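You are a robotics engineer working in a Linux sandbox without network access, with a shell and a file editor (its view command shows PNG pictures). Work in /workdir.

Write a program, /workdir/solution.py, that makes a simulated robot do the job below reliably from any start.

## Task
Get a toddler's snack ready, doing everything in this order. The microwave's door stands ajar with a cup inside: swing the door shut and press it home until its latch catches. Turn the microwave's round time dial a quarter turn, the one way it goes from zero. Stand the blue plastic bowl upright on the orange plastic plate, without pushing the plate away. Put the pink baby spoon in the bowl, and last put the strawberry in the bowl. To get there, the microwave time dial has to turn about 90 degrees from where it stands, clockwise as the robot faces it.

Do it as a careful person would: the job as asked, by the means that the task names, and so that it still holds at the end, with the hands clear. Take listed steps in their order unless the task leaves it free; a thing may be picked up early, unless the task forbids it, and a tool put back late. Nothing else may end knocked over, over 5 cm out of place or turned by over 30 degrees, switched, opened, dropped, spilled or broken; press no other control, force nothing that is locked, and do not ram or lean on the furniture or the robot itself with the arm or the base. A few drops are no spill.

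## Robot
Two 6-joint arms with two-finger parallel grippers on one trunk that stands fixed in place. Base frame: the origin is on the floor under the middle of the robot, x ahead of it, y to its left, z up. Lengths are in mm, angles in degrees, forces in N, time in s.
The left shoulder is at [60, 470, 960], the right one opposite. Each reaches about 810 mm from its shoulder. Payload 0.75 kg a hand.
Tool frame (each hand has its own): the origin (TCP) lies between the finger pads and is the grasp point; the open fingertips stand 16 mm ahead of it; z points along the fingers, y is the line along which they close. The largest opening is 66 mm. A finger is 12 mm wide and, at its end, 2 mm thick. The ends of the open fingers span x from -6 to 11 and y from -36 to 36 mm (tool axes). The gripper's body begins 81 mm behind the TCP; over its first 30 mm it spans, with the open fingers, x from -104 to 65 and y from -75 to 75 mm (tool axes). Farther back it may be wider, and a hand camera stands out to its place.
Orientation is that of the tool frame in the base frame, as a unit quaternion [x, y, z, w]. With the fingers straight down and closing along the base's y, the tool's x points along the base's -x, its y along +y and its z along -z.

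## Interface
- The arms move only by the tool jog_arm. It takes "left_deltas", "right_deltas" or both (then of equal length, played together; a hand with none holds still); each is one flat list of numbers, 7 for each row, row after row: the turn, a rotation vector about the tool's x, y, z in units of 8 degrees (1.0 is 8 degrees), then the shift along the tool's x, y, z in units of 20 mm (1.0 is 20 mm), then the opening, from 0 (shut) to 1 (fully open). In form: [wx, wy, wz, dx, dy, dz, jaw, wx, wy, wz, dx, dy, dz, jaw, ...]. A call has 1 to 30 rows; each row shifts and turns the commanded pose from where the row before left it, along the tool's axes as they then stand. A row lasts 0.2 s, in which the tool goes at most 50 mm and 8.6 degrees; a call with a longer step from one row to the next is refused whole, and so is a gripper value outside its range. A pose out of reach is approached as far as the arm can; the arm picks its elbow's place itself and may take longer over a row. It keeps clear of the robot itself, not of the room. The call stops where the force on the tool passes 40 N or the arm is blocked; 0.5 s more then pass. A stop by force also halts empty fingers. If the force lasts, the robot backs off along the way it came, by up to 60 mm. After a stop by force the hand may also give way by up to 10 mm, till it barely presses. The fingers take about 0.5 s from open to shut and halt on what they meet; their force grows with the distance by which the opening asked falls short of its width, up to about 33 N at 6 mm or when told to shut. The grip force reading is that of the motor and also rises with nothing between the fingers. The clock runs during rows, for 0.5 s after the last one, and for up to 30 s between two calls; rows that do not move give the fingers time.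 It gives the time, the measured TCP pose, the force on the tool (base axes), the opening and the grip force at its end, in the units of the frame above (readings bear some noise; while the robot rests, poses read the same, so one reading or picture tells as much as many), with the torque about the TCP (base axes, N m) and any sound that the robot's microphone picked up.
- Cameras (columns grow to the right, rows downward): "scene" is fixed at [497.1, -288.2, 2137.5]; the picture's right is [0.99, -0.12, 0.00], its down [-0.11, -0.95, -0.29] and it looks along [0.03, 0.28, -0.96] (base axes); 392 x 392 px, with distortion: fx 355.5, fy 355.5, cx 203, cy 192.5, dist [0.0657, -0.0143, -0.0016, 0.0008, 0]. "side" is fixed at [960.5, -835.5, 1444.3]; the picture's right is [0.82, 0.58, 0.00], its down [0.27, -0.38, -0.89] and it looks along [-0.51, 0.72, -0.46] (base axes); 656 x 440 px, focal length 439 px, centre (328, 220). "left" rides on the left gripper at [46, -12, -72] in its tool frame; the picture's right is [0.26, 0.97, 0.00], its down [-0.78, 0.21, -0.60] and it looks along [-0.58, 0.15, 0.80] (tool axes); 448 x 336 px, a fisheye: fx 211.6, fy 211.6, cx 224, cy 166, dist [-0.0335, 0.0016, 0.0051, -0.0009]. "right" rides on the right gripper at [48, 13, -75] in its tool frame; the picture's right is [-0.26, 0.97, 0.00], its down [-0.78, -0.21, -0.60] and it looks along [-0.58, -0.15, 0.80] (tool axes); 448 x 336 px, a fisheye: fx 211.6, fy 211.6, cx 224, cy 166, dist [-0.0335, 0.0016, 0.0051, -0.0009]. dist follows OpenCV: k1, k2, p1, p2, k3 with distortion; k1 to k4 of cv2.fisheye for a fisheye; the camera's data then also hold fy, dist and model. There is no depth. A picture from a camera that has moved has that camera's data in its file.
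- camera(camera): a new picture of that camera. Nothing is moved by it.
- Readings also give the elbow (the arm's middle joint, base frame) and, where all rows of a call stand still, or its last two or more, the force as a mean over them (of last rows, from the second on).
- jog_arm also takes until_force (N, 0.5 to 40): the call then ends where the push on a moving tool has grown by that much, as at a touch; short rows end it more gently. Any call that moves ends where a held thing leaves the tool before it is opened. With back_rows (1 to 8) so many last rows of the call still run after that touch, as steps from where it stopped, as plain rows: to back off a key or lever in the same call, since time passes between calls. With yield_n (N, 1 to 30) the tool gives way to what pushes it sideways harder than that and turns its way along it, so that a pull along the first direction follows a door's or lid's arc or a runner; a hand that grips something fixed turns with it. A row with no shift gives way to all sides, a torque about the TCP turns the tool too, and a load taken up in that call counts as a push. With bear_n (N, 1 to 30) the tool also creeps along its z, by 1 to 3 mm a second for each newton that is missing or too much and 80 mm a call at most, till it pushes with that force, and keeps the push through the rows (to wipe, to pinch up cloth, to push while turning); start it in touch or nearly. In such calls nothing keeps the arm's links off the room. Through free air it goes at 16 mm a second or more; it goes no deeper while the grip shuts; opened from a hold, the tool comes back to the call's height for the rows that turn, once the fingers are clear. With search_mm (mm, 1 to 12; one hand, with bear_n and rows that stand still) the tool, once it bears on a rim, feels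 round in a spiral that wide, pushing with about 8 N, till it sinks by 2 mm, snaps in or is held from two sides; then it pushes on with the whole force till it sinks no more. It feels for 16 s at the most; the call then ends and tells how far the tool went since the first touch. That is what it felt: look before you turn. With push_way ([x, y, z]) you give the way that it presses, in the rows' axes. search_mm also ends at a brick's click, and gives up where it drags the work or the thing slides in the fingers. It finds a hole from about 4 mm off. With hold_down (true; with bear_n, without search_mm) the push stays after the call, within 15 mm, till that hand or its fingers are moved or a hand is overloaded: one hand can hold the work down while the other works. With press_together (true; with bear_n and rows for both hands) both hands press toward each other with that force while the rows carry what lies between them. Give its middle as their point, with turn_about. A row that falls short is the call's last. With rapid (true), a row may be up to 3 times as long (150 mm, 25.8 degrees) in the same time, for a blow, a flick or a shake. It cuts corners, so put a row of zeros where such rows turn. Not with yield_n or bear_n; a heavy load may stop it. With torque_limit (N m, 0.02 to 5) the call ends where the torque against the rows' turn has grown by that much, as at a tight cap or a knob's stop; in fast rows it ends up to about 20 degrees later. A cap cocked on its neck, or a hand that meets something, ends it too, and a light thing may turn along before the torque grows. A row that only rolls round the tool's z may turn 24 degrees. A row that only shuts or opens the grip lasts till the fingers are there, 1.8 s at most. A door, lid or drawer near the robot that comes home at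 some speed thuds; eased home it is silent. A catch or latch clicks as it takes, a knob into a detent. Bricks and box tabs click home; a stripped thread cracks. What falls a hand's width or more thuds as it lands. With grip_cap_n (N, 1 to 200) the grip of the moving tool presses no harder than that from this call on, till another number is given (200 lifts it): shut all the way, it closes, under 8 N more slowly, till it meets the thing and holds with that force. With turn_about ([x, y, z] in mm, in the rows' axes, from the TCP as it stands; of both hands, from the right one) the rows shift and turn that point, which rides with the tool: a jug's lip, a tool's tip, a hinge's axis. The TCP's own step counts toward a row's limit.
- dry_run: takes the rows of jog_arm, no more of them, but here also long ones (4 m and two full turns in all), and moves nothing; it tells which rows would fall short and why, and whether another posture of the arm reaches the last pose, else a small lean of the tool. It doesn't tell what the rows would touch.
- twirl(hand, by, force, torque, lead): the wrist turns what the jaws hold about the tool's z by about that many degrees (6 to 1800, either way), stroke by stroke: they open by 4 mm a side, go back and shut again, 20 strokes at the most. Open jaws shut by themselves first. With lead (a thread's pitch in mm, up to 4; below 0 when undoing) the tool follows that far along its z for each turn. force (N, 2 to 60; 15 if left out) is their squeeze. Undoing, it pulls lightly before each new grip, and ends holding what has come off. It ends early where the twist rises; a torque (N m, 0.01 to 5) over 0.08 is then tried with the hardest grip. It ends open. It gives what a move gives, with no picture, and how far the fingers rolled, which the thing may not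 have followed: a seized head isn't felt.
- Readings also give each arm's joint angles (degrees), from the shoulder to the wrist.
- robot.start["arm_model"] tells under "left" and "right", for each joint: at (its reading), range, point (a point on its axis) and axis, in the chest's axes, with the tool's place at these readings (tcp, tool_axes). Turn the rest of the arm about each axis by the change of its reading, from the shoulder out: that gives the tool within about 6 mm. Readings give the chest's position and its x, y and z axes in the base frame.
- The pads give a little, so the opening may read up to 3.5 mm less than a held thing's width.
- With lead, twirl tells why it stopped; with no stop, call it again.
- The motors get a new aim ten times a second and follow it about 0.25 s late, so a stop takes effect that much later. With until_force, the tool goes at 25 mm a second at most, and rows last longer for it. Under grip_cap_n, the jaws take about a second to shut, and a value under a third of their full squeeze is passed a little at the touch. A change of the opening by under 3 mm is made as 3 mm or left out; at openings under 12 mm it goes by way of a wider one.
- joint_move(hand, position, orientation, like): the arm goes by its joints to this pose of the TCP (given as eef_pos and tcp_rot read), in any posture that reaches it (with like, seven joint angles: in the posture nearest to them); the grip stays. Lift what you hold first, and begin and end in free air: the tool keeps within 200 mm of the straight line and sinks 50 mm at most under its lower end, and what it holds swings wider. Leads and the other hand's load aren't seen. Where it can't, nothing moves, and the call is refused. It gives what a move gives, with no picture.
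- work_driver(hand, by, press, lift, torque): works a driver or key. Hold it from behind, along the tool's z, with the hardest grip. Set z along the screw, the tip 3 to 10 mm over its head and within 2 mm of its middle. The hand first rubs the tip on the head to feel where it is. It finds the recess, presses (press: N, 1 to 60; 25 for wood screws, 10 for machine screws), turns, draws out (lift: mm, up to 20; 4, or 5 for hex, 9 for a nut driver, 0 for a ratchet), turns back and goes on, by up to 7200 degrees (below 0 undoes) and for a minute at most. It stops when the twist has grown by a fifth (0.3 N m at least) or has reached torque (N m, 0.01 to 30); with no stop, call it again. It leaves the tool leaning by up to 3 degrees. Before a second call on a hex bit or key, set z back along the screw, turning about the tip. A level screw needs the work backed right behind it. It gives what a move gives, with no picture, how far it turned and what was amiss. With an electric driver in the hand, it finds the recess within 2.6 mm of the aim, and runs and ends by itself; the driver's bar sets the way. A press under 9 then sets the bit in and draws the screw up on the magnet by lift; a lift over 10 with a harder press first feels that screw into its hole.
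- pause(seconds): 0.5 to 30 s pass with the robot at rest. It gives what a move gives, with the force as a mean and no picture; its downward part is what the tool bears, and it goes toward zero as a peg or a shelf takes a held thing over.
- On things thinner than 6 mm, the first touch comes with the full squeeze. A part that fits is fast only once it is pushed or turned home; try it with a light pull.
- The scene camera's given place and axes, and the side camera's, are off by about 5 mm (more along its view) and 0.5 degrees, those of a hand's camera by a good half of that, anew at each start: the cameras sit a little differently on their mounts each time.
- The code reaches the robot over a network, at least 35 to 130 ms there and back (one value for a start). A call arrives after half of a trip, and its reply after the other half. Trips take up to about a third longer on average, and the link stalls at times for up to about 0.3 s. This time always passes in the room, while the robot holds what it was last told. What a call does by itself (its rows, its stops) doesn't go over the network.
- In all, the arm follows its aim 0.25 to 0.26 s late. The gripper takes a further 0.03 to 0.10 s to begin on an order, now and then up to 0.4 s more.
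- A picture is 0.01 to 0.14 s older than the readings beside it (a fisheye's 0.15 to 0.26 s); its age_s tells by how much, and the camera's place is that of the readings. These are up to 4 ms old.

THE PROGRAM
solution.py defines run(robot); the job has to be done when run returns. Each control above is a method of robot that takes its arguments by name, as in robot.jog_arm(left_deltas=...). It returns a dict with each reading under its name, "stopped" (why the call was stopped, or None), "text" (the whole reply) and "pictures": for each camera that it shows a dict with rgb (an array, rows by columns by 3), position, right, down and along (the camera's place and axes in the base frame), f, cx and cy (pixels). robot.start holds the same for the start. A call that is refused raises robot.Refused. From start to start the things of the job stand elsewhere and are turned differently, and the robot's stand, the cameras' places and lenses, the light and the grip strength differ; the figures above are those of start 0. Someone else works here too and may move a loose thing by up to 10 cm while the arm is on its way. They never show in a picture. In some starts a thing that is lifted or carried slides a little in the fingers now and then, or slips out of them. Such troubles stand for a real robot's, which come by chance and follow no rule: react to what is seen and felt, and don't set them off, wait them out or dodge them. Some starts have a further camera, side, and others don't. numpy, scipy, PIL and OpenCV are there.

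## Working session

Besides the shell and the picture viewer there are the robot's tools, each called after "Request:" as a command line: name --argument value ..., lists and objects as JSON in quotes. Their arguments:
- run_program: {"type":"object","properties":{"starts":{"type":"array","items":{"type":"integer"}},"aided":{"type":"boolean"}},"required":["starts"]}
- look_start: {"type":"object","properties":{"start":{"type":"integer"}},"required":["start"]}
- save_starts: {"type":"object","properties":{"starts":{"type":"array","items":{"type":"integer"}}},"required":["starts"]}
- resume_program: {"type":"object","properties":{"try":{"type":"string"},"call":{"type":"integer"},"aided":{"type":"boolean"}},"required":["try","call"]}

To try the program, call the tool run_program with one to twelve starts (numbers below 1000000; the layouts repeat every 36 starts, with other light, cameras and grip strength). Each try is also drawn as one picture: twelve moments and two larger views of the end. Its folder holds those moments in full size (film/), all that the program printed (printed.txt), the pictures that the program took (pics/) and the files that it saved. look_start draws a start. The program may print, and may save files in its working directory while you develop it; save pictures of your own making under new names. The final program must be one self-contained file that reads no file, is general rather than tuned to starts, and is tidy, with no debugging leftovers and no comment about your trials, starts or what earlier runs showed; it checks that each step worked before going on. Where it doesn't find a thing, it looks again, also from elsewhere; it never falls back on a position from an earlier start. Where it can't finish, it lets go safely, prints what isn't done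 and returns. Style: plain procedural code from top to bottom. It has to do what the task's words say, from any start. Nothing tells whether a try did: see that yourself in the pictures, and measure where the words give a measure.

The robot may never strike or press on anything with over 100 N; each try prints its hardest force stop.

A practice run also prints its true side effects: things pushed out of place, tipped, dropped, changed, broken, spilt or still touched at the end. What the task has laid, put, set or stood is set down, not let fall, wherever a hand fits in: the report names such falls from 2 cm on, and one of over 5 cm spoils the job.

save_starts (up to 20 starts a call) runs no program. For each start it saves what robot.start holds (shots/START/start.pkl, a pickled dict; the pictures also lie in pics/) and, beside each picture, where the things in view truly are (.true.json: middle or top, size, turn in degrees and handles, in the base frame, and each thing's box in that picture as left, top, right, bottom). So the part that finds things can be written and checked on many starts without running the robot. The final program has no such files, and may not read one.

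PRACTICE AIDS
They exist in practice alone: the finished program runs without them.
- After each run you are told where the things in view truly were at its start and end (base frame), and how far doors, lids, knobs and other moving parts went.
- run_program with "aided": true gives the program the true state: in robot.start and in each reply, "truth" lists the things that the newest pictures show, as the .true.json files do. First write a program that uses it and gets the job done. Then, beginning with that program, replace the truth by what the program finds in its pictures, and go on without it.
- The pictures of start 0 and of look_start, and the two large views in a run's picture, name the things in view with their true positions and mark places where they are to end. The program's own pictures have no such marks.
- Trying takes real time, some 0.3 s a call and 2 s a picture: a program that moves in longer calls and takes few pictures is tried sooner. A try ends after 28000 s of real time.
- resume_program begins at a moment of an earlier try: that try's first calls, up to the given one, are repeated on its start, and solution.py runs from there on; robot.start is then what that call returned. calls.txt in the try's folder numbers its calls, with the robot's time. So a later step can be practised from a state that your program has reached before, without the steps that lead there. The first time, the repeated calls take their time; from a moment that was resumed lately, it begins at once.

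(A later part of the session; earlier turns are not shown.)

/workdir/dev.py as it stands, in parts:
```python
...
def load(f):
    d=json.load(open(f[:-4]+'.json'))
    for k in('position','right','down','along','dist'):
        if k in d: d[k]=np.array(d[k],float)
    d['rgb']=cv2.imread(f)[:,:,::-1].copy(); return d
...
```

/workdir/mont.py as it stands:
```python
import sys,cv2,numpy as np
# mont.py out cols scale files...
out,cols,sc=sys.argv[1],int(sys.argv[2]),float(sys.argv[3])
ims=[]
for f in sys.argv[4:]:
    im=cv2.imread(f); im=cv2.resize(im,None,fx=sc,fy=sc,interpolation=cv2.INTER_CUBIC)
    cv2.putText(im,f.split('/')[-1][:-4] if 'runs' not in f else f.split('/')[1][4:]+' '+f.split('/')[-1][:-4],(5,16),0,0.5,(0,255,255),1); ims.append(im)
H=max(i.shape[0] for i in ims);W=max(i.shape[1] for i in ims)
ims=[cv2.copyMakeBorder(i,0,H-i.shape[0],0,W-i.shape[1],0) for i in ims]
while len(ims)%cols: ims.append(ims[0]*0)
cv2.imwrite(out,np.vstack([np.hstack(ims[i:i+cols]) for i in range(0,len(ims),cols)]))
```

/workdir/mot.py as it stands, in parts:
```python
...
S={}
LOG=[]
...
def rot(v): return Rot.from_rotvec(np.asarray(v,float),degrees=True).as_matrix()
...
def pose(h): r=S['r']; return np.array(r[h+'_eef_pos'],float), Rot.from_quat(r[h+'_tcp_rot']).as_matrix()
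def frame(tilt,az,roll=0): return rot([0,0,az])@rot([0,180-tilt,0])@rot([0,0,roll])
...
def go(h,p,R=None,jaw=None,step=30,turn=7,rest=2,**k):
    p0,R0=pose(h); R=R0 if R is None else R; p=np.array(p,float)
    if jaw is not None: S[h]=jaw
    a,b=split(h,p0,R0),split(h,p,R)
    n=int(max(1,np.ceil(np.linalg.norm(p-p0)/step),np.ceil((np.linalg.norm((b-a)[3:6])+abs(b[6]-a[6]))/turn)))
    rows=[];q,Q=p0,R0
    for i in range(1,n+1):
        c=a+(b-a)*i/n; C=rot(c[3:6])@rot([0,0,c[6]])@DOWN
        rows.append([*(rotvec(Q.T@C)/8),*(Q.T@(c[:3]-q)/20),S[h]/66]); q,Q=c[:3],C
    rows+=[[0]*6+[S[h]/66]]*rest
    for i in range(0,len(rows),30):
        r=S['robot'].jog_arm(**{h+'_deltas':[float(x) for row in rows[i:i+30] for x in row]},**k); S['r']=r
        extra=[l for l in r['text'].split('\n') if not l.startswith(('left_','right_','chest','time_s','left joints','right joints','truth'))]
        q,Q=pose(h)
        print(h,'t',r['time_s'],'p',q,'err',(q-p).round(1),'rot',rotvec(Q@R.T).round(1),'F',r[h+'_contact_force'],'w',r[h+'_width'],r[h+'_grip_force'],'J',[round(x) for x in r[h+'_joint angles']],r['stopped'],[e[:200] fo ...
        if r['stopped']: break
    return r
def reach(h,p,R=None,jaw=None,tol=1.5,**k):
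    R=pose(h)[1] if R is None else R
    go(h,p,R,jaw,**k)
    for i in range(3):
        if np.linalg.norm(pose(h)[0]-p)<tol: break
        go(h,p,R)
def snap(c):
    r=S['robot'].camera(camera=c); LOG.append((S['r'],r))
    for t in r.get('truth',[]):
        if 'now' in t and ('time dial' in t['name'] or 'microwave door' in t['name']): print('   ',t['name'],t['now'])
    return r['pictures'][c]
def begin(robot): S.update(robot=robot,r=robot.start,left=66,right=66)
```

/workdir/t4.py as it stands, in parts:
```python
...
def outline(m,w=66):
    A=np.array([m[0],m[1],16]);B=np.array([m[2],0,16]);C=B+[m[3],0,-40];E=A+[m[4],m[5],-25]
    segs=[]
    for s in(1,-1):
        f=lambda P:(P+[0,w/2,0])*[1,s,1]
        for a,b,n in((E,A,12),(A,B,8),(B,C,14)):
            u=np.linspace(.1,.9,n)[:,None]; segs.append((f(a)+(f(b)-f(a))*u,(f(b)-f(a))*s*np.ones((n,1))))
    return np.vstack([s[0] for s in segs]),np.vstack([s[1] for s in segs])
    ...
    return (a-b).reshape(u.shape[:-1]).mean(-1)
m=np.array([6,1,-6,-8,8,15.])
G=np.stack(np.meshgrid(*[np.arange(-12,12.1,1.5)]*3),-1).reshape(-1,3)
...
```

View /workdir/pics/m.png

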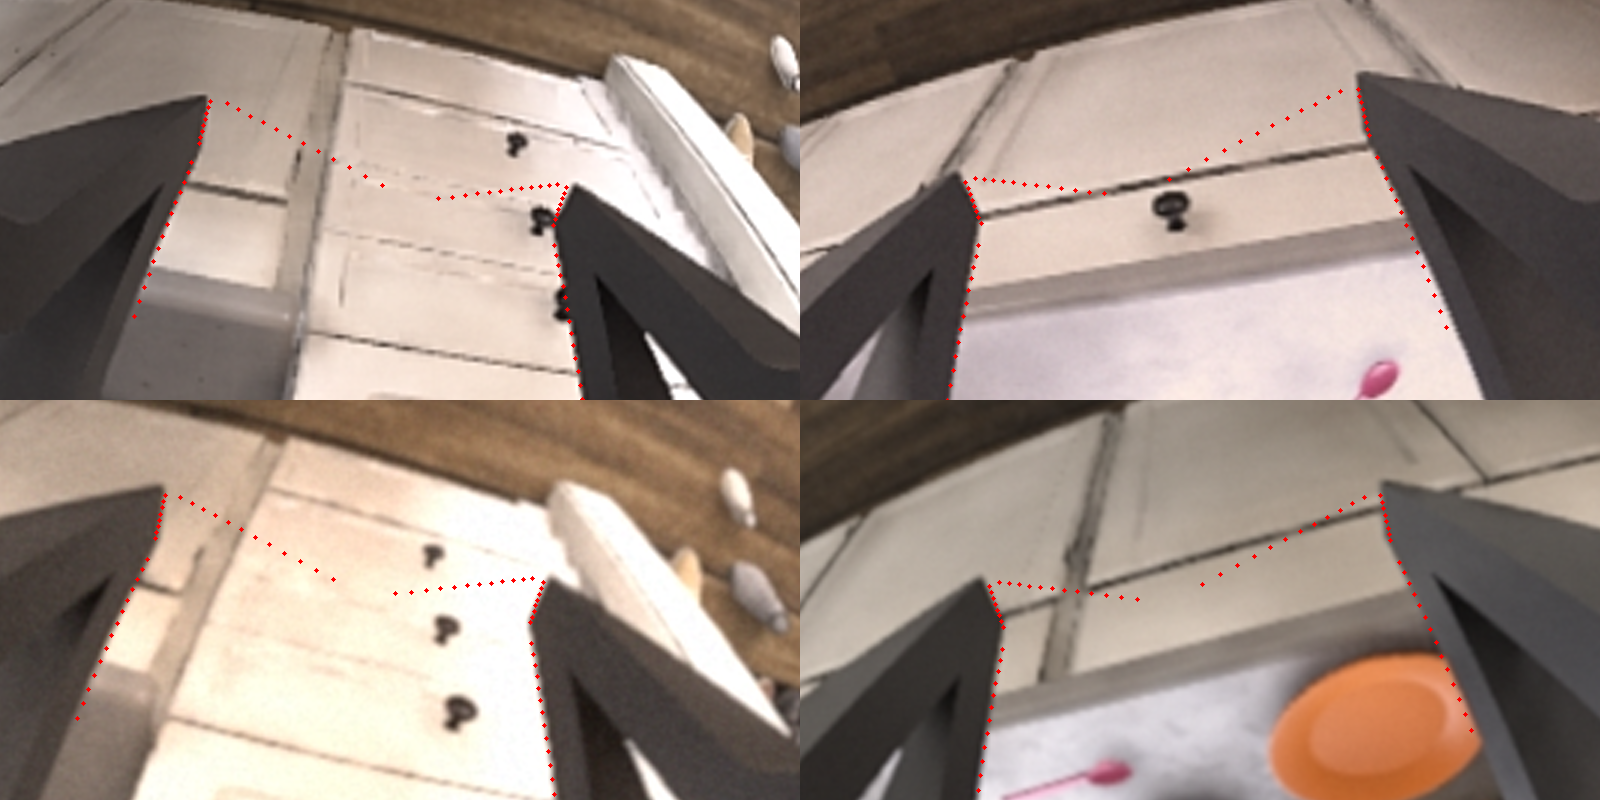

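```bash
cd /workdir; sed -i -e 's/B=np.array(\[m\[2\],0,16\]);C=B+\[m\[3\],0,-40\]/B=np.array([m[2],m[1],16]);C=B+[m[3],m[6],-40]/' -e 's/m=np.array(\[6,1,-6,-8,8,15.\])/m=np.array([10,0,-2,-7,2,12.,0])/' -e 's/x\[:6\]/x[:7]/g; s/x\[6:\]/x[7:]/g; s/6+3\*/7+3*/g; s/9+3\*/10+3*/g; s/nP,:6\]/nP,:7]/' t4.py; time python3 t4.py
```

```text
left [ 48.1 -12.9 -75. ]
right [ 48.2  12.9 -74.3]
[  9.2  -0.2  -1.4 -12.8   3.4  15.2   3.1] 0.16554647066310363 [ 0.   0.3 -0.5] [2.6 2.2 3.5] 0.2381889783934744
[  9.4  -0.4  -1.1 -14.    3.8  14.8   3.7] 0.14518701343647372 [-0.1  0.3  0.1] [2.5 2.1 3.3] 0.28340452568982144
[  9.5  -0.5  -1.  -14.    3.9  14.7   3.7] 0.14673738190723365 [0.  0.3 0.2] [2.5 2.1 3.3] 0.2845716862744703
[  9.5  -0.5  -1.  -14.    3.8  14.8   3.7] 0.14294759245053268 [0.  0.3 0.3] [2.5 2.1 3.3] 0.28464618251726315
[  9.5  -0.4  -1.1 -14.    3.8  14.7   3.7] 0.14296629134234248 [0.  0.3 0.1] [2.5 2.1 3.3] 0.2844550692118478
[(0, 'l', [6.7, -3.7, -6.7]), (0, 'r', [0.2, 1.9, 1.8]), (1, 'l', [4.3, 2.9, -0.2]), (1, 'r', [0.7, -2.3, 2.3]), (2, 'l', [2.1, 0.4, 4.2]), (2, 'r', [-0.3, -2.2, -3.0])]
cam axes std [1.9 2.1 3.6] [ 5.9  4.2 10.6]
real	0m9.350s
user	0m8.991s
sys	0m0.567s
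```

View /workdir/pics/m.png

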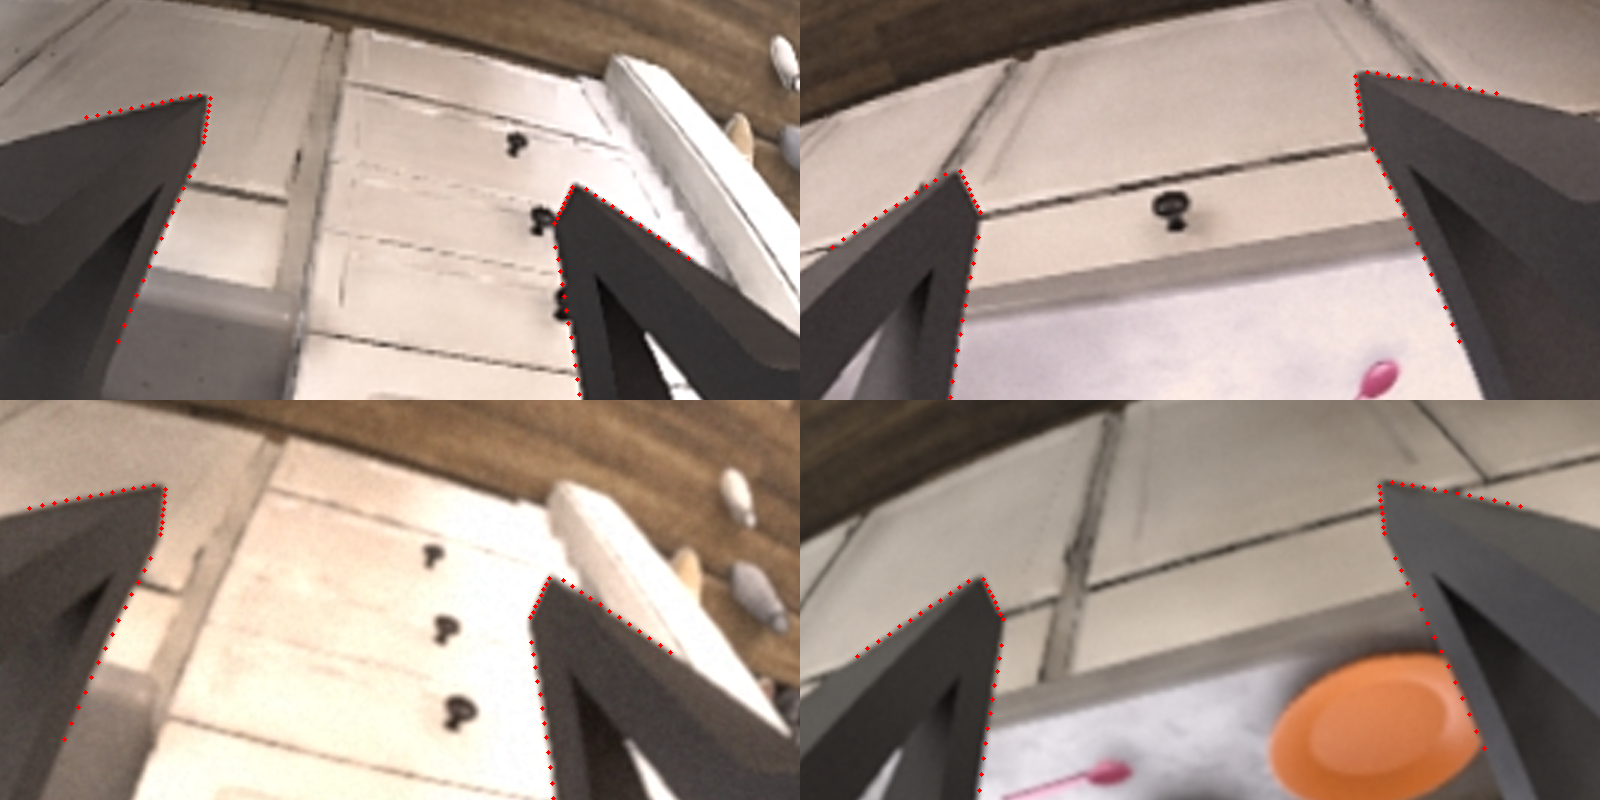

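```bash
cd /workdir; cat > vis.py <<'E'
import cv2
from scipy.optimize import least_squares, minimize
from scipy.ndimage import map_coordinates, gaussian_filter
MOUNT={}
KEYS=np.array([[0,30,87],[0,0,87],[0,-30,87],[0,30,57],[0,0,57],[0,-30,57],[0,25.5,-63],[0,-25.5,-63]],float)
DISPLAY=np.array([2.,0,131])
def project(p,P):
    q=(np.asarray(P,float)-p['at'])@p['axes']
    d=p.get('dist',np.zeros(5))
    if p.get('model')=='fisheye':
        r=np.hypot(q[...,0],q[...,1])+1e-9; t=np.arctan2(r,q[...,2])
        s=t*(1+d[0]*t**2+d[1]*t**4+d[2]*t**6+d[3]*t**8)/r
        x,y=q[...,0]*s,q[...,1]*s
    else:
        a,b=q[...,0]/q[...,2],q[...,1]/q[...,2]; r=a*a+b*b; s=1+d[0]*r+d[1]*r*r+d[4]*r**3
        x=a*s+2*d[2]*a*b+d[3]*(r+2*a*a); y=b*s+d[2]*(r+2*b*b)+2*d[3]*a*b
    return np.stack([p['cx']+p['f']*x,p['cy']+p.get('fy',p['f'])*y],-1)
def rays(p,uv):
    K=np.array([[p['f'],0,p['cx']],[0,p.get('fy',p['f']),p['cy']],[0,0,1]],float)
    undo=cv2.fisheye.undistortPoints if p.get('model')=='fisheye' else cv2.undistortPoints
    xy=undo(np.array(uv,float).reshape(-1,1,2),K,np.array(p.get('dist',np.zeros(5)),float)).reshape(-1,2)
    d=np.c_[xy,np.ones(len(xy))]@p['axes'].T
    return d/np.linalg.norm(d,axis=1)[:,None]
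def sample(p,P,image):
    uv=project(p,P).astype(np.float32)
    return cv2.remap(image,uv[...,0],uv[...,1],cv2.INTER_CUBIC)
def raw(p): return dict(p,at=np.array(p['position'],float),axes=np.array([p['right'],p['down'],p['along']],float).T)
def calibrate(p,tcp,R):
    p=raw(p); p['at']=R.T@(p['at']-tcp); p['axes']=R.T@p['axes']
    corners=np.array([[13.3,47.3,-9],[9.5,32.6,16],[-1.1,32.6,16],[-15.1,36.3,-24]])
    P,N=[],[]
    for s in(1,-1):
        for a,b in zip(corners[:-1]*[1,s,1],corners[1:]*[1,s,1]):
            P.append(a+(b-a)*np.linspace(.1,.9,12)[:,None])
            t=np.gradient(project(p,P[-1]),axis=0)*s
            N.append(t[:,::-1]*[-1,1]/np.linalg.norm(t,axis=1)[:,None])
    P,N=np.vstack(P),np.vstack(N)
    g=gaussian_filter((p['rgb'].mean(2)+5.)**.5,1.); g/=np.percentile(g,75)
    def contrast(o):
        u=project(p,P-o[...,None,:])
        a,b=[map_coordinates(g,np.moveaxis(u+k*N,-1,0)[::-1],order=1) for k in(1,-1)]
        return (a-b).mean(-1)
    G=np.mgrid[-13.5:14:1.5,-13.5:14:1.5,-15:15.1:1.5].reshape(3,-1).T
    o=G[contrast(G).argmax()]
    r=minimize(lambda x:-contrast(x),o,method='Nelder-Mead',options=dict(initial_simplex=o+np.r_[np.zeros((1,3)),np.eye(3)],xatol=.05))
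    return p['at']+r.x,p['axes'],-r.fun
def view(c):
    p=raw(snap(c))
    if c in MOUNT:
        t,R=pose(c); p['at']=t+R@MOUNT[c][0]; p['axes']=R@MOUNT[c][1]
    return p
def ring(r):
    q=np.hypot(*np.mgrid[-15:16,-15:16])
    k=np.exp(-(q-r)**2/2)-.5*np.exp(-(q-r-2.3)**2/2)-.5*np.exp(-(q-r+2.3)**2/2)
    return (k-k.mean()).astype(np.float32)
PY,PZ=np.meshgrid(np.arange(70,-71,-1.),np.arange(125,-101,-1.))
PLANE=np.stack([0*PY,PY,PZ],-1)
def key_maps(p,dial,g,w):
    flat=sample(p,PLANE+dial,g)
    m=[cv2.filter2D(flat,-1,ring(8.3))]*6+[cv2.filter2D(flat,-1,ring(10))]*2
    return np.array([cv2.getRectSubPix(a,(2*w+1,2*w+1),(70-k[1],125-k[2])) for a,k in zip(m,KEYS)])
def peak(m):
    i,j=np.unravel_index(m[1:-1,1:-1].argmax(),np.array(m.shape)-2); i+=1;j+=1
    f=lambda a,b,c:np.clip(.5*(a-c)/min(a-2*b+c,-1e-6),-1,1)
    return -np.array([0,j+f(*m[i,j-1:j+2])-len(m)//2,i+f(*m[i-1:i+2,j])-len(m)//2])
def find_panel(p,near=None):
    """Dial's foot, as seen from this picture, and the turn that the hand truly has."""
    rgb=p['rgb'].astype(np.float32); g=np.log(rgb.mean(2)+15)
    cyan=(np.minimum(rgb[...,1],rgb[...,2])-1.25*rgb[...,0]>14)&(rgb[...,1]>.65*rgb[...,2])&(rgb[...,2]>.9*rgb[...,1])
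    n,lab,st,cen=cv2.connectedComponentsWithStats(cv2.morphologyEx(cyan.astype(np.uint8),cv2.MORPH_CLOSE,np.ones((7,7))))
    guesses=[]
    if near is not None:
        guesses=[near+[dx,0,0] for dx in range(-24,25,4)]
    else:
        for i in sorted(range(1,n),key=lambda i:-st[i,4])[:3]:
            d=rays(p,cen[i])[0]
            if st[i,4]>25 and d[0]>.5: guesses+=[p['at']+d*x/d[0]-DISPLAY for x in 150*1.025**np.arange(60)]
    best=(0,)
    for q in guesses:
        for roll in(-4,-2,0,2,4):
            m=np.minimum(key_maps(dict(p,axes=rot([roll,0,0])@p['axes']),q,g,14),40); m=(np.sign(m)*np.sqrt(abs(m))).mean(0)
            if m.max()>best[0]: best=(m.max(),q+peak(m),roll)
    if best[0]<=0: return None
    x=np.r_[best[1],best[2],0,0]
    for w in(6,4,3):
        cur=dict(p,axes=rot(x[3:])@p['axes']); maps=key_maps(cur,x[:3],g,w)
        sc=maps.max((1,2)); ok=sc>.4*np.sort(sc)[-4]
        uv=project(cur,x[:3]+KEYS+[peak(m) for m in maps])[ok]
        s=least_squares(lambda y:np.r_[(project(dict(p,axes=rot(y[3:])@p['axes']),y[:3]+KEYS[ok])-uv).ravel()/.3,y[3:]/3],x,loss='soft_l1'); x=s.x
    good=(np.hypot(*s.fun[:-3].reshape(-1,2).T)*.3<.8).sum()
    print('panel',round(float(best[0]),2),x.round(1),sc.round(),good,(s.fun[:-3].std()*.3).round(2))
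    if good<5: return None
    return x[:3],rot(x[3:])
E
cat > t5.py <<'E'
from dev import *
exec(open('mot.py').read()); exec(open('vis.py').read())
import time
for f in ['003_start0/pics/%s_left.png'%n for n in('007','009','011','014','016')]+['004_start0/pics/%s_left.png'%n for n in('002','030','036','043','048','073','081')]:
    t=time.time(); print(f,end=' '); find_panel(raw(load('runs/'+f)))
print(time.time()-t)
for n in range(3):
    s=pickle.load(open(f'shots/{n}/start.pkl','rb')); S['r']=s
    for h in('left','right'): a=calibrate(s['pictures'][h],*pose(h)); print(a[0],a[2])
E
python3 t5.py
```

```text
003_start0/pics/007_left.png panel 4.01 [ 770.6  254.2 1040.2    0.3    1.1   -0.5] [14. 12. 13. 10. 10.  9. 49. 47.] 8 0.13
003_start0/pics/009_left.png panel 4.33 [ 772.   249.5 1041.9    0.3    0.7   -0.6] [15. 17. 15. 11. 13. 13. 47. 46.] 8 0.09
003_start0/pics/011_left.png panel 4.81 [ 771.8  256.5 1034.2    0.1    1.9    1. ] [21. 20. 22. 25. 24. 23. 51. 48.] 8 0.13
003_start0/pics/014_left.png panel 5.09 [ 772.1  248.9 1036.2    0.2    2.1    0.2] [32. 39. 36.  5. 37. 31. 66. 55.] 7 0.15
003_start0/pics/016_left.png panel 6.24 [ 771.8  248.5 1038.3    0.2    2.2    0.3] [44. 44. 45. 52. 45. 41. 66. 52.] 8 0.17
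004_start0/pics/002_left.png panel 3.47 [ 769.6  246.4 1040.9    0.2    0.8   -1.4] [14. 12.  0. 12. 10. 13. 43. 38.] 7 0.08
004_start0/pics/030_left.png panel 4.99 [ 769.   245.  1034.2    0.3    2.2    3. ] [45. 39. 29. 34. 44. 18. 57. 44.] 6 1.28
004_start0/pics/036_left.png panel 2.61 [ 763.6  235.4 1034.4    0.2   -1.2    1.7] [44. 45. 47. 36. 48. 50. 77. 75.] 8 0.16
004_start0/pics/043_left.png panel 4.58 [ 765.9  240.7 1038.9    0.8    0.7    2. ] [51. 47. 34. 50. 50. 21. 72. 38.] 7 1.43
004_start0/pics/048_left.png panel 2.65 [ 818.3  263.6 1042.3    2.1    9.3   -0.5] [15. 15. 23. 19. 14. 19.  1.  1.] 1 1.47
004_start0/pics/073_left.png panel 1.93 [ 824.3  208.3 1079.9   -0.6   -0.6    2.6] [15. 23.  2.  7.  8.  2. 14. 12.] 2 1.28
004_start0/pics/081_left.png panel 5.03 [ 766.7  239.6 1036.6    0.7    1.4    1.5] [44. 39. 30. 39. 46. 17. 75. 39.] 6 0.35
1.494204044342041
[ 53.6 -16.6 -78.5] 0.2655228499706321
[ 47.3  14.4 -71.7] 0.24171761884841736
[ 51.5  -9.5 -74.6] 0.21654780516306624
[ 49.5  11.  -71.7] 0.1811452200533237
[ 49.2 -11.9 -70.1] 0.2783393077514693
[ 49.   11.  -76.4] 0.199096828627623
```

```bash
cd /workdir; python3 - <<'E'
s=open('vis.py').read()
s=s.replace("""p['axes']=R@MOUNT[c][1]
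    return p""","""p['axes']=R@MOUNT[c][1]
    p['hidden']=np.zeros(p['rgb'].shape[:2],np.uint8)
    if c in MOUNT:
        edge=np.array([[18,33,-40],[18,70,-45],[18,33,-40],[9.5,0,16],[-1.1,0,16],[-29,7,-64],[-29,70,-64],[18,70,-45]],float)
        edge=np.vstack([np.linspace(a,b,8) for a,b in zip(edge[1:-1],edge[2:])])+[0,S['r'][c+'_width']/2,0]
        for s in(1,-1): cv2.fillPoly(p['hidden'],[project(p,t+(edge*[1,s,1])@R.T).round().astype(np.int32)],1)
    return p""")
s=s.replace("sc=maps.max((1,2)); ok=sc>.4*np.sort(sc)[-4]","""sc=maps.max((1,2)); ok=sc>.4*np.sort(sc)[-4]
        ok&=~sample(cur,x[:3]+KEYS[:,None]+np.array([[0,9,0],[0,-9,0],[0,0,9],[0,0,-9]]),p['hidden']).any(1)
        if ok.sum()<4: return None""")
open('vis.py','w').write(s)
s=open('mot.py').read()
s=s.replace("[e[:200] for e in extra])","[e[:200] for e in extra if not e.startswith('stop')],[t['now'] for t in r.get('truth',[]) if t['name'] in('microwave door','microwave time dial')])").replace("r['stopped'],[e","(r['stopped'] or '')[:75],[e")
s=s.replace("""    for t in r.get('truth',[]):
        if 'now' in t and ('time dial' in t['name'] or 'microwave door' in t['name']): print('   ',t['name'],t['now'])
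""","")
open('mot.py','w').write(s)
E
cat mot.py vis.py > solution.py; cat >> solution.py <<'E'
def run(robot):
    begin(robot)
    for h in('left','right'):
        m=calibrate(robot.start['pictures'][h],*pose(h)); MOUNT[h]=m[:2]; print(h,m[0],m[2])
    go('right',[280,-470,1160],frame(0,0))
    for y in(150,300,0):
        go('left',[340,y,1165],frame(75,0)); f=find_panel(view('left'))
        if f: break
    D=f[0]
    go('left',D+[-280,0,110],frame(72,0)); D,E=find_panel(view('left'),D)
    H=D+[4,431,0]
    def at(a,r=285): return H+rot([0,0,-a])@[-18,-r,85]
    go('left',D+[-300,180,95],frame(67,-20),0)
    go('left',at(45),frame(67,-30)); 
    for a in(30,20,12): go('left',at(a),frame(67,-a*.6),step=8)
    view('left')
    for i in range(36):
        r=go('left',pose('left')[0]+[3 if i>6 else 5,-.2,0],step=3,rest=1)
        if r['stopped'] or r['left_contact_force'][0]<-27 : break
    view('left')
    go('left',pose('left')[0]+[-40,0,0],step=10)
    go('left',D+[-150,100,70],frame(70,0),66)
    az=-np.clip((130-D[1])*.2+(D[0]-750)*.1,0,20)
    R=frame(80,az)
    go('left',D-150*R[:,2]+[0,0,10],R); D,E=find_panel(view('left'),D)
    for back in(100,60):
        reach('left',D-back*R[:,2]+[0,0,5],R); D,E=find_panel(view('left'),D)
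    G=D+E.T@[-8,0,0]-R@[4,0,16]
    reach('left',G-25*R[:,2],R,40); view('left')
    go('left',G,R,step=5); view('left')
    go('left',pose('left')[0],jaw=0,rest=4); view('left')
    p=pose('left')[0]
    go('left',p,frame(80,az,45),turn=4); view('left')
    go('left',p,frame(80,az,90),turn=4); view('left'); snap('side')
    go('left',pose('left')[0],jaw=30,rest=4); view('left')
    go('left',G-50*R[:,2]+[0,0,10],step=10)
    go('left',G-60*R[:,2]+[0,0,10],R,66); find_panel(view('left'),D)
    robot.pause(seconds=20); view('left')
    pickle.dump(LOG,open('log.pkl','wb'))
    print('\n'*30)
E
```

```text
(no output)
```

Request:
run_program --starts '[3,15]' --aided true

```text
start 3: the program crashed; ended at 50 s after 36 calls; force stops 1, the hardest at 40 N; side effects: none; picture: runs/005_start3/film.png
truly, at the start (base frame, mm): microwave door middle [617.0, 456.0, 1067.0], turned to 30.0 degrees (shut 0.0, open 88.0); microwave time dial middle [698.0, 200.0, 1033.0], turned to 0.0 degrees (shut 0.0, open 240.0); plastic bowl middle [546.0, -168.0, 938.0], turned 17.0 degrees; plastic plate middle [558.0, 19.0, 926.0], turned 89.0 degrees; baby spoon middle [703.0, -392.0, 919.0], turned -38.0 degrees; plastic bowl top [546.0, -168.0, 920.0], turned 17.0 degrees; strawberry middle [540.0, 180.0, 931.0], turned -90.0 degrees; corner cupboard middle door middle [497.0, 879.0, 1112.0], turned to 0.0 degrees (shut 0.0, open 100.0)
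truly, at the end (base frame, mm): microwave door middle [717.0, 434.0, 1067.0], turned to -0.0 degrees (shut 0.0, open 88.0); microwave time dial middle [698.0, 200.0, 1033.0], turned to 0.0 degrees (shut 0.0, open 240.0); plastic bowl middle [546.0, -168.0, 938.0], turned 17.0 degrees; plastic plate middle [558.0, 19.0, 926.0], turned 89.0 degrees; baby spoon middle [703.0, -392.0, 919.0], turned -38.0 degrees; plastic bowl top [546.0, -168.0, 920.0], turned 17.0 degrees; strawberry middle [540.0, 180.0, 931.0], turned -90.0 degrees; microwave 5 minute key middle [707.0, 200.0, 1090.0], slid to -0.0 (shut 0.0, open 2.0); microwave stop key middle [707.0, 225.0, 970.0], slid to -0.0 (shut 0.0, open 2.0); microwave 4 minute key middle [707.0, 230.0, 1090.0], slid to -0.0 (shut 0.0, open 2.0); microwave start key middle [707.0, 175.0, 970.0], slid to -0.0 (shut 0.0, open 2.0); microwave 6 minute key middle [707.0, 170.0, 1090.0], slid to -0.0 (shut 0.0, open 2.0); microwave 2 minute key middle [707.0, 200.0, 1120.0], slid to -0.0 (shut 0.0, open 2.0); microwave 1 minute key middle [707.0, 230.0, 1120.0], slid to -0.0 (shut 0.0, open 2.0); microwave 3 minute key middle [707.0, 170.0, 1120.0], slid to -0.0 (shut 0.0, open 2.0); folded trash bag middle [783.0, 10.0, 1006.0], turned -76.0 degrees
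truly, parts that move: microwave door turns from 0 (shut) to 88 (open) degrees: 30 at the start, 0 to 30 on the way, -0 at the end; microwave time dial turns from 0 (shut) to 240 (open) degrees: 0 at the start, 0 to 0 on the way, 0 at the end; corner cupboard middle door turns from 0 (shut) to 100 (open) degrees: 0 at the start, 0 to 0 on the way, 0 at the end; microwave 3 minute key slides from 0 (shut) to 2 (open) mm: -0 at the start, -0 to -0 on the way, -0 at the end; microwave 2 minute key slides from 0 (shut) to 2 (open) mm: -0 at the start, -0 to -0 on the way, -0 at the end; microwave 6 minute key slides from 0 (shut) to 2 (open) mm: -0 at the start, -0 to -0 on the way, -0 at the end; microwave 5 minute key slides from 0 (shut) to 2 (open) mm: -0 at the start, -0 to -0 on the way, -0 at the end; microwave 1 minute key slides from 0 (shut) to 2 (open) mm: -0 at the start, -0 to -0 on the way, -0 at the end
16, 16]  [] [2.5, 0.0]
left t 36.1 p [ 679.7  354.2 1112.1] err [-0.8  0.1  0. ] rot [0. 0. 0.] F [-20.9, 4.3, -5.2] w 0.0 24.5 J [12, 18, 0, 79, -14, 16, 16]  [] [2.1, 0.0]
left t 37.2 p [ 682.   354.2 1111.8] err [-0.7  0.2 -0.3] rot [ 0.   0.3 -0. ] F [-24.9, 4.8, -5.4] w 0.0 24.8 J [12, 18, 0, 78, -14, 17, 15]  [] [1.7, 0.0]
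left t 38.4 p [ 686.7  353.6 1112.1] err [ 1.7 -0.4  0.3] rot [ 0.2 -0.1 -0.1] F [-18.5, 3.5, -5.2] w 0.0 24.7 J [12, 19, 0, 77, -13, 17, 14]  ['heard: click'] [0.0, 0.0]
left t 39.5 p [ 689.8  353.8 1112.3] err [0.1 0.4 0.2] rot [0. 0. 0.] F [-17.8, 4.3, -4.0] w 0.0 24.8 J [12, 20, 0, 76, -13, 18, 14]  [] [0.0, 0.0]
left t 40.7 p [ 690.5  353.5 1112.4] err [-2.3 -0.1  0.1] rot [-0.1  0.2  0.1] F [-27.0, 6.4, -4.8] w 0.0 24.8 J [12, 20, 0, 75, -12, 18, 13]  [] [-0.0, 0.0]
left t 41.8 p [ 690.5  348.7 1112.3] err [-3.  -4.6 -0.1] rot [ 0.   0.8 -0.4] F [-1.6, -1.1, -0.3] w 0.0 0.1 J [12, 20, 0, 75, -12, 19, 13] stopped in row 3 (left hand): the force on the tool passed its limit at 40  [] [-0.0, 0.0]
left t 43.6 p [ 656.1  354.1 1098.7] err [  5.6   5.4 -13.6] rot [0.3 1.1 0.7] F [19.1, -4.3, 2.2] w 0.0 0.0 J [13, 14, 0, 86, -18, 16, 20]  [] [-0.0, 0.0]
left t 45.4 p [ 552.   301.7 1101.7] err [-1.  -2.3  3.8] rot [ 0.2 -1.2 -0.3] F [16.3, -6.8, -0.6] w 66.0 0.0 J [29, 0, 0, 108, -84, 27, 93]  [] [-0.0, 0.0]
left t 47.2 p [ 550.1  206.9 1077.2] err [-5.2  2.9 13.3] rot [-0.3 -0.6  0. ] F [-8.8, 9.2, 0.4] w 66.0 0.1 J [42, 13, 0, 103, -105, 43, 118]  [] [-0.0, 0.0]
panel 5.1 [7.111e+02 2.149e+02 9.999e+02 6.000e-01 4.600e+00 1.100e+00] [32. 37. 34. 32. 40. 29. 55. 13.] 7 0.29
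left t 49.1 p [ 610.6  213.1 1022.9] err [-2.  -1.8  0.7] rot [-0.2 -0.5  0.3] F [-13.3, 6.4, 1.5] w 66.0 0.1 J [36, 25, 0, 96, -114, 40, 127]  [] [-0.0, 0.0]
left t 50.3 p [ 613.   214.  1022.1] err [ 0.4 -0.9 -0.1] rot [-0.2 -0.1 -0.3] F [-12.6, 8.2, 2.0] w 66.0 0.2 J [36, 25, 0, 96, -114, 39, 127]  [] [-0.0, 0.0]
panel 2.98 [714.1 183.6 974.8   4.5   5.3  -7.4] [31. 34. 43.  0.  2.  0. 53.  6.] 4 0.22
Traceback (most recent call last):
  File "solution.py", line 169, in run
    reach('left',D-back*R[:,2]+[0,0,5],R); D,E=find_panel(view('left'),D)
                                           ^^^
TypeError: cannot unpack non-iterable NoneType object

start 15: the program crashed; ended at 29 s after 17 calls; force stops 1, the hardest at 40 N; side effects: none; picture: runs/005_start15/film.png
truly, at the start (base frame, mm): microwave door middle [617.0, 306.0, 1067.0], turned to 30.0 degrees (shut 0.0, open 88.0); microwave time dial middle [698.0, 50.0, 1033.0], turned to 0.0 degrees (shut 0.0, open 240.0); plastic bowl middle [529.0, -432.0, 938.0], turned -141.0 degrees; plastic plate middle [596.0, -145.0, 926.0], turned 174.0 degrees; baby spoon middle [501.0, -606.0, 919.0], turned 166.0 degrees; plastic bowl top [529.0, -432.0, 920.0], turned -141.0 degrees; strawberry middle [540.0, 30.0, 931.0], turned -90.0 degrees; corner cupboard middle door middle [497.0, 729.0, 1112.0], turned to 0.0 degrees (shut 0.0, open 100.0)
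truly, at the end (base frame, mm): microwave door middle [708.0, 284.0, 1067.0], turned to 2.6 degrees (shut 0.0, open 88.0); microwave time dial middle [698.0, 50.0, 1033.0], turned to 0.0 degrees (shut 0.0, open 240.0); plastic bowl middle [529.0, -432.0, 938.0], turned -141.0 degrees; plastic plate middle [596.0, -145.0, 926.0], turned 174.0 degrees; baby spoon middle [501.0, -606.0, 919.0], turned 166.0 degrees; plastic bowl top [529.0, -432.0, 920.0], turned -141.0 degrees; strawberry middle [540.0, 30.0, 931.0], turned -90.0 degrees; microwave 6 minute key middle [707.0, 20.0, 1090.0], slid to -0.0 (shut 0.0, open 2.0); microwave 5 minute key middle [707.0, 50.0, 1090.0], slid to -0.0 (shut 0.0, open 2.0); microwave 3 minute key middle [707.0, 20.0, 1120.0], slid to -0.0 (shut 0.0, open 2.0); microwave 2 minute key middle [707.0, 50.0, 1120.0], slid to -0.0 (shut 0.0, open 2.0); microwave 1 minute key middle [707.0, 80.0, 1120.0], slid to -0.0 (shut 0.0, open 2.0); microwave start key middle [707.0, 25.0, 970.0], slid to -0.0 (shut 0.0, open 2.0); microwave stop key middle [707.0, 75.0, 970.0], slid to -0.0 (shut 0.0, open 2.0); folded trash bag middle [783.0, -140.0, 1006.0], turned -76.0 degrees; trash bag box middle [785.0, -150.0, 955.0], turned -76.0 degrees
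truly, parts that move: microwave door turns from 0 (shut) to 88 (open) degrees: 30 at the start, 2.2 to 30 on the way, 2.6 at the end; microwave time dial turns from 0 (shut) to 240 (open) degrees: 0 at the start, 0 to 0 on the way, 0 at the end; corner cupboard middle door turns from 0 (shut) to 100 (open) degrees: 0 at the start, 0 to 0 on the way, 0 at the end; microwave 1 minute key slides from 0 (shut) to 2 (open) mm: -0 at the start, -0 to -0 on the way, -0 at the end; microwave 4 minute key slides from 0 (shut) to 2 (open) mm: -0 at the start, -0 to -0 on the way, -0 at the end; microwave 2 minute key slides from 0 (shut) to 2 (open) mm: -0 at the start, -0 to -0 on the way, -0 at the end; microwave 5 minute key slides from 0 (shut) to 2 (open) mm: -0 at the start, -0 to -0 on the way, -0 at the end; microwave 3 minute key slides from 0 (shut) to 2 (open) mm: -0 at the start, -0 to -0 on the way, -0 at the end
0 0.0 J [75, -4, 0, 104, -77, 73, 95]  [] [30.0, 0.0]
panel 3.05 [ 7.0230e+02  3.2800e+01  1.0149e+03 -2.1000e+00  4.0000e-01 -4.3000e+00] [ 9.  8.  8.  5.  4.  4. 18. 49.] 8 0.15
left t 9.3 p [ 421.8   33.6 1126.9] err [-0.5  0.8  2. ] rot [ 0.1 -0.2  0.3] F [-8.5, 17.0, -4.6] w 66.0 0.0 J [69, 23, 0, 72, -73, 68, 88]  [] [30.0, 0.0]
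panel 2.91 [ 7.2740e+02 -7.8000e+00  1.0133e+03 -1.8000e+00  6.0000e-01 -6.2000e+00] [13. 13. 10. 10. 10. 14.  4.  6.] 7 0.5
left t 12.1 p [ 431.8  167.4 1098.8] err [ 4.4 -4.8 -9.5] rot [0.8 0.6 0.3] F [7.7, -13.9, 0.8] w 0.0 24.3 J [50, -6, 0, 113, -70, 30, 81]  [] [30.0, 0.0]
left t 14.5 p [ 512.6  238.6 1106.6] err [-4.5  4.2  8.3] rot [-1.  -0.5 -0.3] F [-12.7, 2.1, -3.8] w 0.0 24.2 J [25, -5, 0, 110, 39, 8, -40]  [] [28.1, 0.0]
left t 17.7 p [ 576.2  190.1 1099.8] err [2.9 4.7 1.5] rot [ 0.2 -0.1  0.5] F [-10.4, 12.0, -1.4] w 0.0 24.9 J [33, 11, 0, 92, -53, 18, 58]  [] [17.7, 0.0]
left t 20.1 p [ 622.7  172.5 1098.9] err [ 5.7 10.9  0.6] rot [-0.   0.2  1.2] F [-11.8, 18.8, -3.0] w 0.0 24.3 J [34, 22, 0, 76, -53, 28, 59]  [] [9.0, 0.0]
left t 22.3 p [ 660.7  163.5 1098. ] err [ 6.2 15.3 -0.3] rot [0.3 0.  1.6] F [-20.9, 27.7, -4.3] w 0.0 24.2 J [35, 32, 0, 60, -50, 36, 56]  [] [2.2, 0.0]
left t 23.4 p [ 664.8  167.2 1097.5] err [-0.9  3.9 -0.5] rot [0.1 0.4 0.9] F [9.0, -6.5, 4.4] w 0.0 0.0 J [34, 32, 0, 58, -50, 37, 56] stopped in row 3 (left hand): the force on the tool passed its limit at 40  [] [2.6, 0.0]
left t 25.3 p [ 625.5  162.3 1082.5] err [  0.7  -4.9 -15. ] rot [ 0.8  1.1 -0.3] F [18.8, -16.0, 1.1] w 0.0 0.2 J [37, 26, 0, 71, -57, 36, 65]  [] [2.6, 0.0]
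left t 26.9 p [ 571.4   95.5 1106.2] err [-6.   3.3 22.9] rot [-0.9 -1.8 -0.7] F [-11.8, 15.3, -3.8] w 66.0 0.0 J [49, 28, 0, 68, -70, 49, 82]  [] [2.6, 0.0]
left t 29.3 p [ 588.8   41.3 1053.8] err [ 0.2 -1.4  4.5] rot [-0.4 -0.5  0.3] F [0.8, -3.0, 5.0] w 66.0 0.0 J [47, 33, 0, 75, -104, 27, 111]  [] [2.6, 0.0]
panel 2.59 [ 684.    31.6 1079.1   -4.7  -20.7    5.7] [18.  7.  8.  1.  8.  7. 39. 11.] 4 0.93
Traceback (most recent call last):
  File "solution.py", line 167, in run
    go('left',D-150*R[:,2]+[0,0,10],R); D,E=find_panel(view('left'),D)
                                        ^^^
TypeError: cannot unpack non-iterable NoneType object
```

```bash
cd /workdir; head -12 runs/005_start3/printed.txt | cut -c1-150; head -5 runs/005_start15/printed.txt | cut -c1-150; python3 mont.py pics/m.png 4 1.05 $(ls runs/005_start3/pics/*left.png | sed -n '2,3p;6,9p') $(ls runs/005_start15/pics/*left.png | sed -n '2,7p')
```

```text
left [ 43.4767878  -11.55675463 -71.39824725] 0.2804391117526115
right [ 51.81856014  13.04534761 -79.8189079 ] 0.18739109160182688
right t 1.3 p [ 283.9 -469.8 1158.7] err [ 3.9  0.2 -1.3] rot [0.1 0.3 0.1] F [10.6, 0.3, 9.0] w 66.0 0.0 J [0, -22, 0, 93, 0, 109, 0]  [] [30.0, 0.0]
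left t 6.1 p [ 340.1  151.1 1156.7] err [ 0.1  1.1 -8.3] rot [ 1.2  0.4 -0.2] F [-2.5, 12.8, -4.6] w 66.0 0.1 J [75, -4, 0, 105, -77, 73, 95]  [] [30.
panel 3.76 [ 7.0020e+02  2.0440e+02  1.0191e+03  3.0000e-01 -1.9000e+00  4.0000e-01] [19. 15. 14. 10.  4.  4. 58. 63.] 6 0.13
left t 10.1 p [ 422.   198.5 1122.1] err [ 1.8 -5.9 -7. ] rot [1.1 0.2 0.4] F [4.8, -11.0, -2.4] w 66.0 0.1 J [58, -5, 0, 110, -78, 56, 95]  [] [30.0,
panel 4.09 [ 703.   204.  1027.9    1.1   -2.5   -0. ] [19. 24. 22. 14. 12. 12. 68. 72.] 8 0.14
left t 13.1 p [ 405.1  388.  1123.4] err [2.1 4.  0.5] rot [-1.4 -0.  -0.3] F [12.2, -3.8, 3.1] w 0.0 24.1 J [6, -35, 0, 133, 43, 21, -46]  [] [30.0, 
left t 14.8 p [ 487.5  446.  1116.1] err [-5.2 -0.2  3.2] rot [-0.1 -0.4  0.1] F [-9.9, -5.8, -3.0] w 0.0 24.9 J [-14, -14, 0, 118, 72, 42, -86]  [] [
left t 17.8 p [ 548.6  398.2 1113.2] err [-0.3  1.   0.3] rot [-0.3  0.3 -0.2] F [-13.0, 2.2, -3.1] w 0.0 24.9 J [2, -7, 0, 111, 56, 18, -61]  [] [29.
left t 20.2 p [ 593.5  374.3 1114.2] err [0.9 1.  1.3] rot [ 0.2 -0.1  0.4] F [-5.9, 2.7, 2.9] w 0.0 24.9 J [10, 1, 0, 102, 10, 10, -11]  [] [19.9, 0.
left t 22.1 p [ 630.8  360.5 1111.6] err [ 0.7  0.6 -1.3] rot [-0.  -0.2 -0.1] F [-14.3, 6.5, -4.2] w 0.0 24.6 J [13, 9, 0, 93, -23, 13, 25]  [] [11.8
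left [ 52.46485184 -13.11488299 -75.0616032 ] 0.23722693138734474
right [ 42.79879592   9.38845821 -66.10697432] 0.1918325532242106
right t 2.9 p [ 281.6 -472.7 1157.6] err [ 1.6 -2.7 -2.4] rot [0.6 0.9 0.1] F [8.4, 0.6, 9.6] w 66.0 0.1 J [-1, -22, 0, 93, 1, 110, -1]  [] [30.0, 0.0
left t 6.1 p [ 339.6  150.2 1161. ] err [-0.4  0.2 -4. ] rot [ 0.5 -0.  -0.1] F [-0.8, 13.7, -3.9] w 66.0 0.0 J [75, -4, 0, 104, -77, 73, 95]  [] [30.
panel 3.05 [ 7.0230e+02  3.2800e+01  1.0149e+03 -2.1000e+00  4.0000e-01 -4.3000e+00] [ 9.  8.  8.  5.  4.  4. 18. 49.] 8 0.15
```

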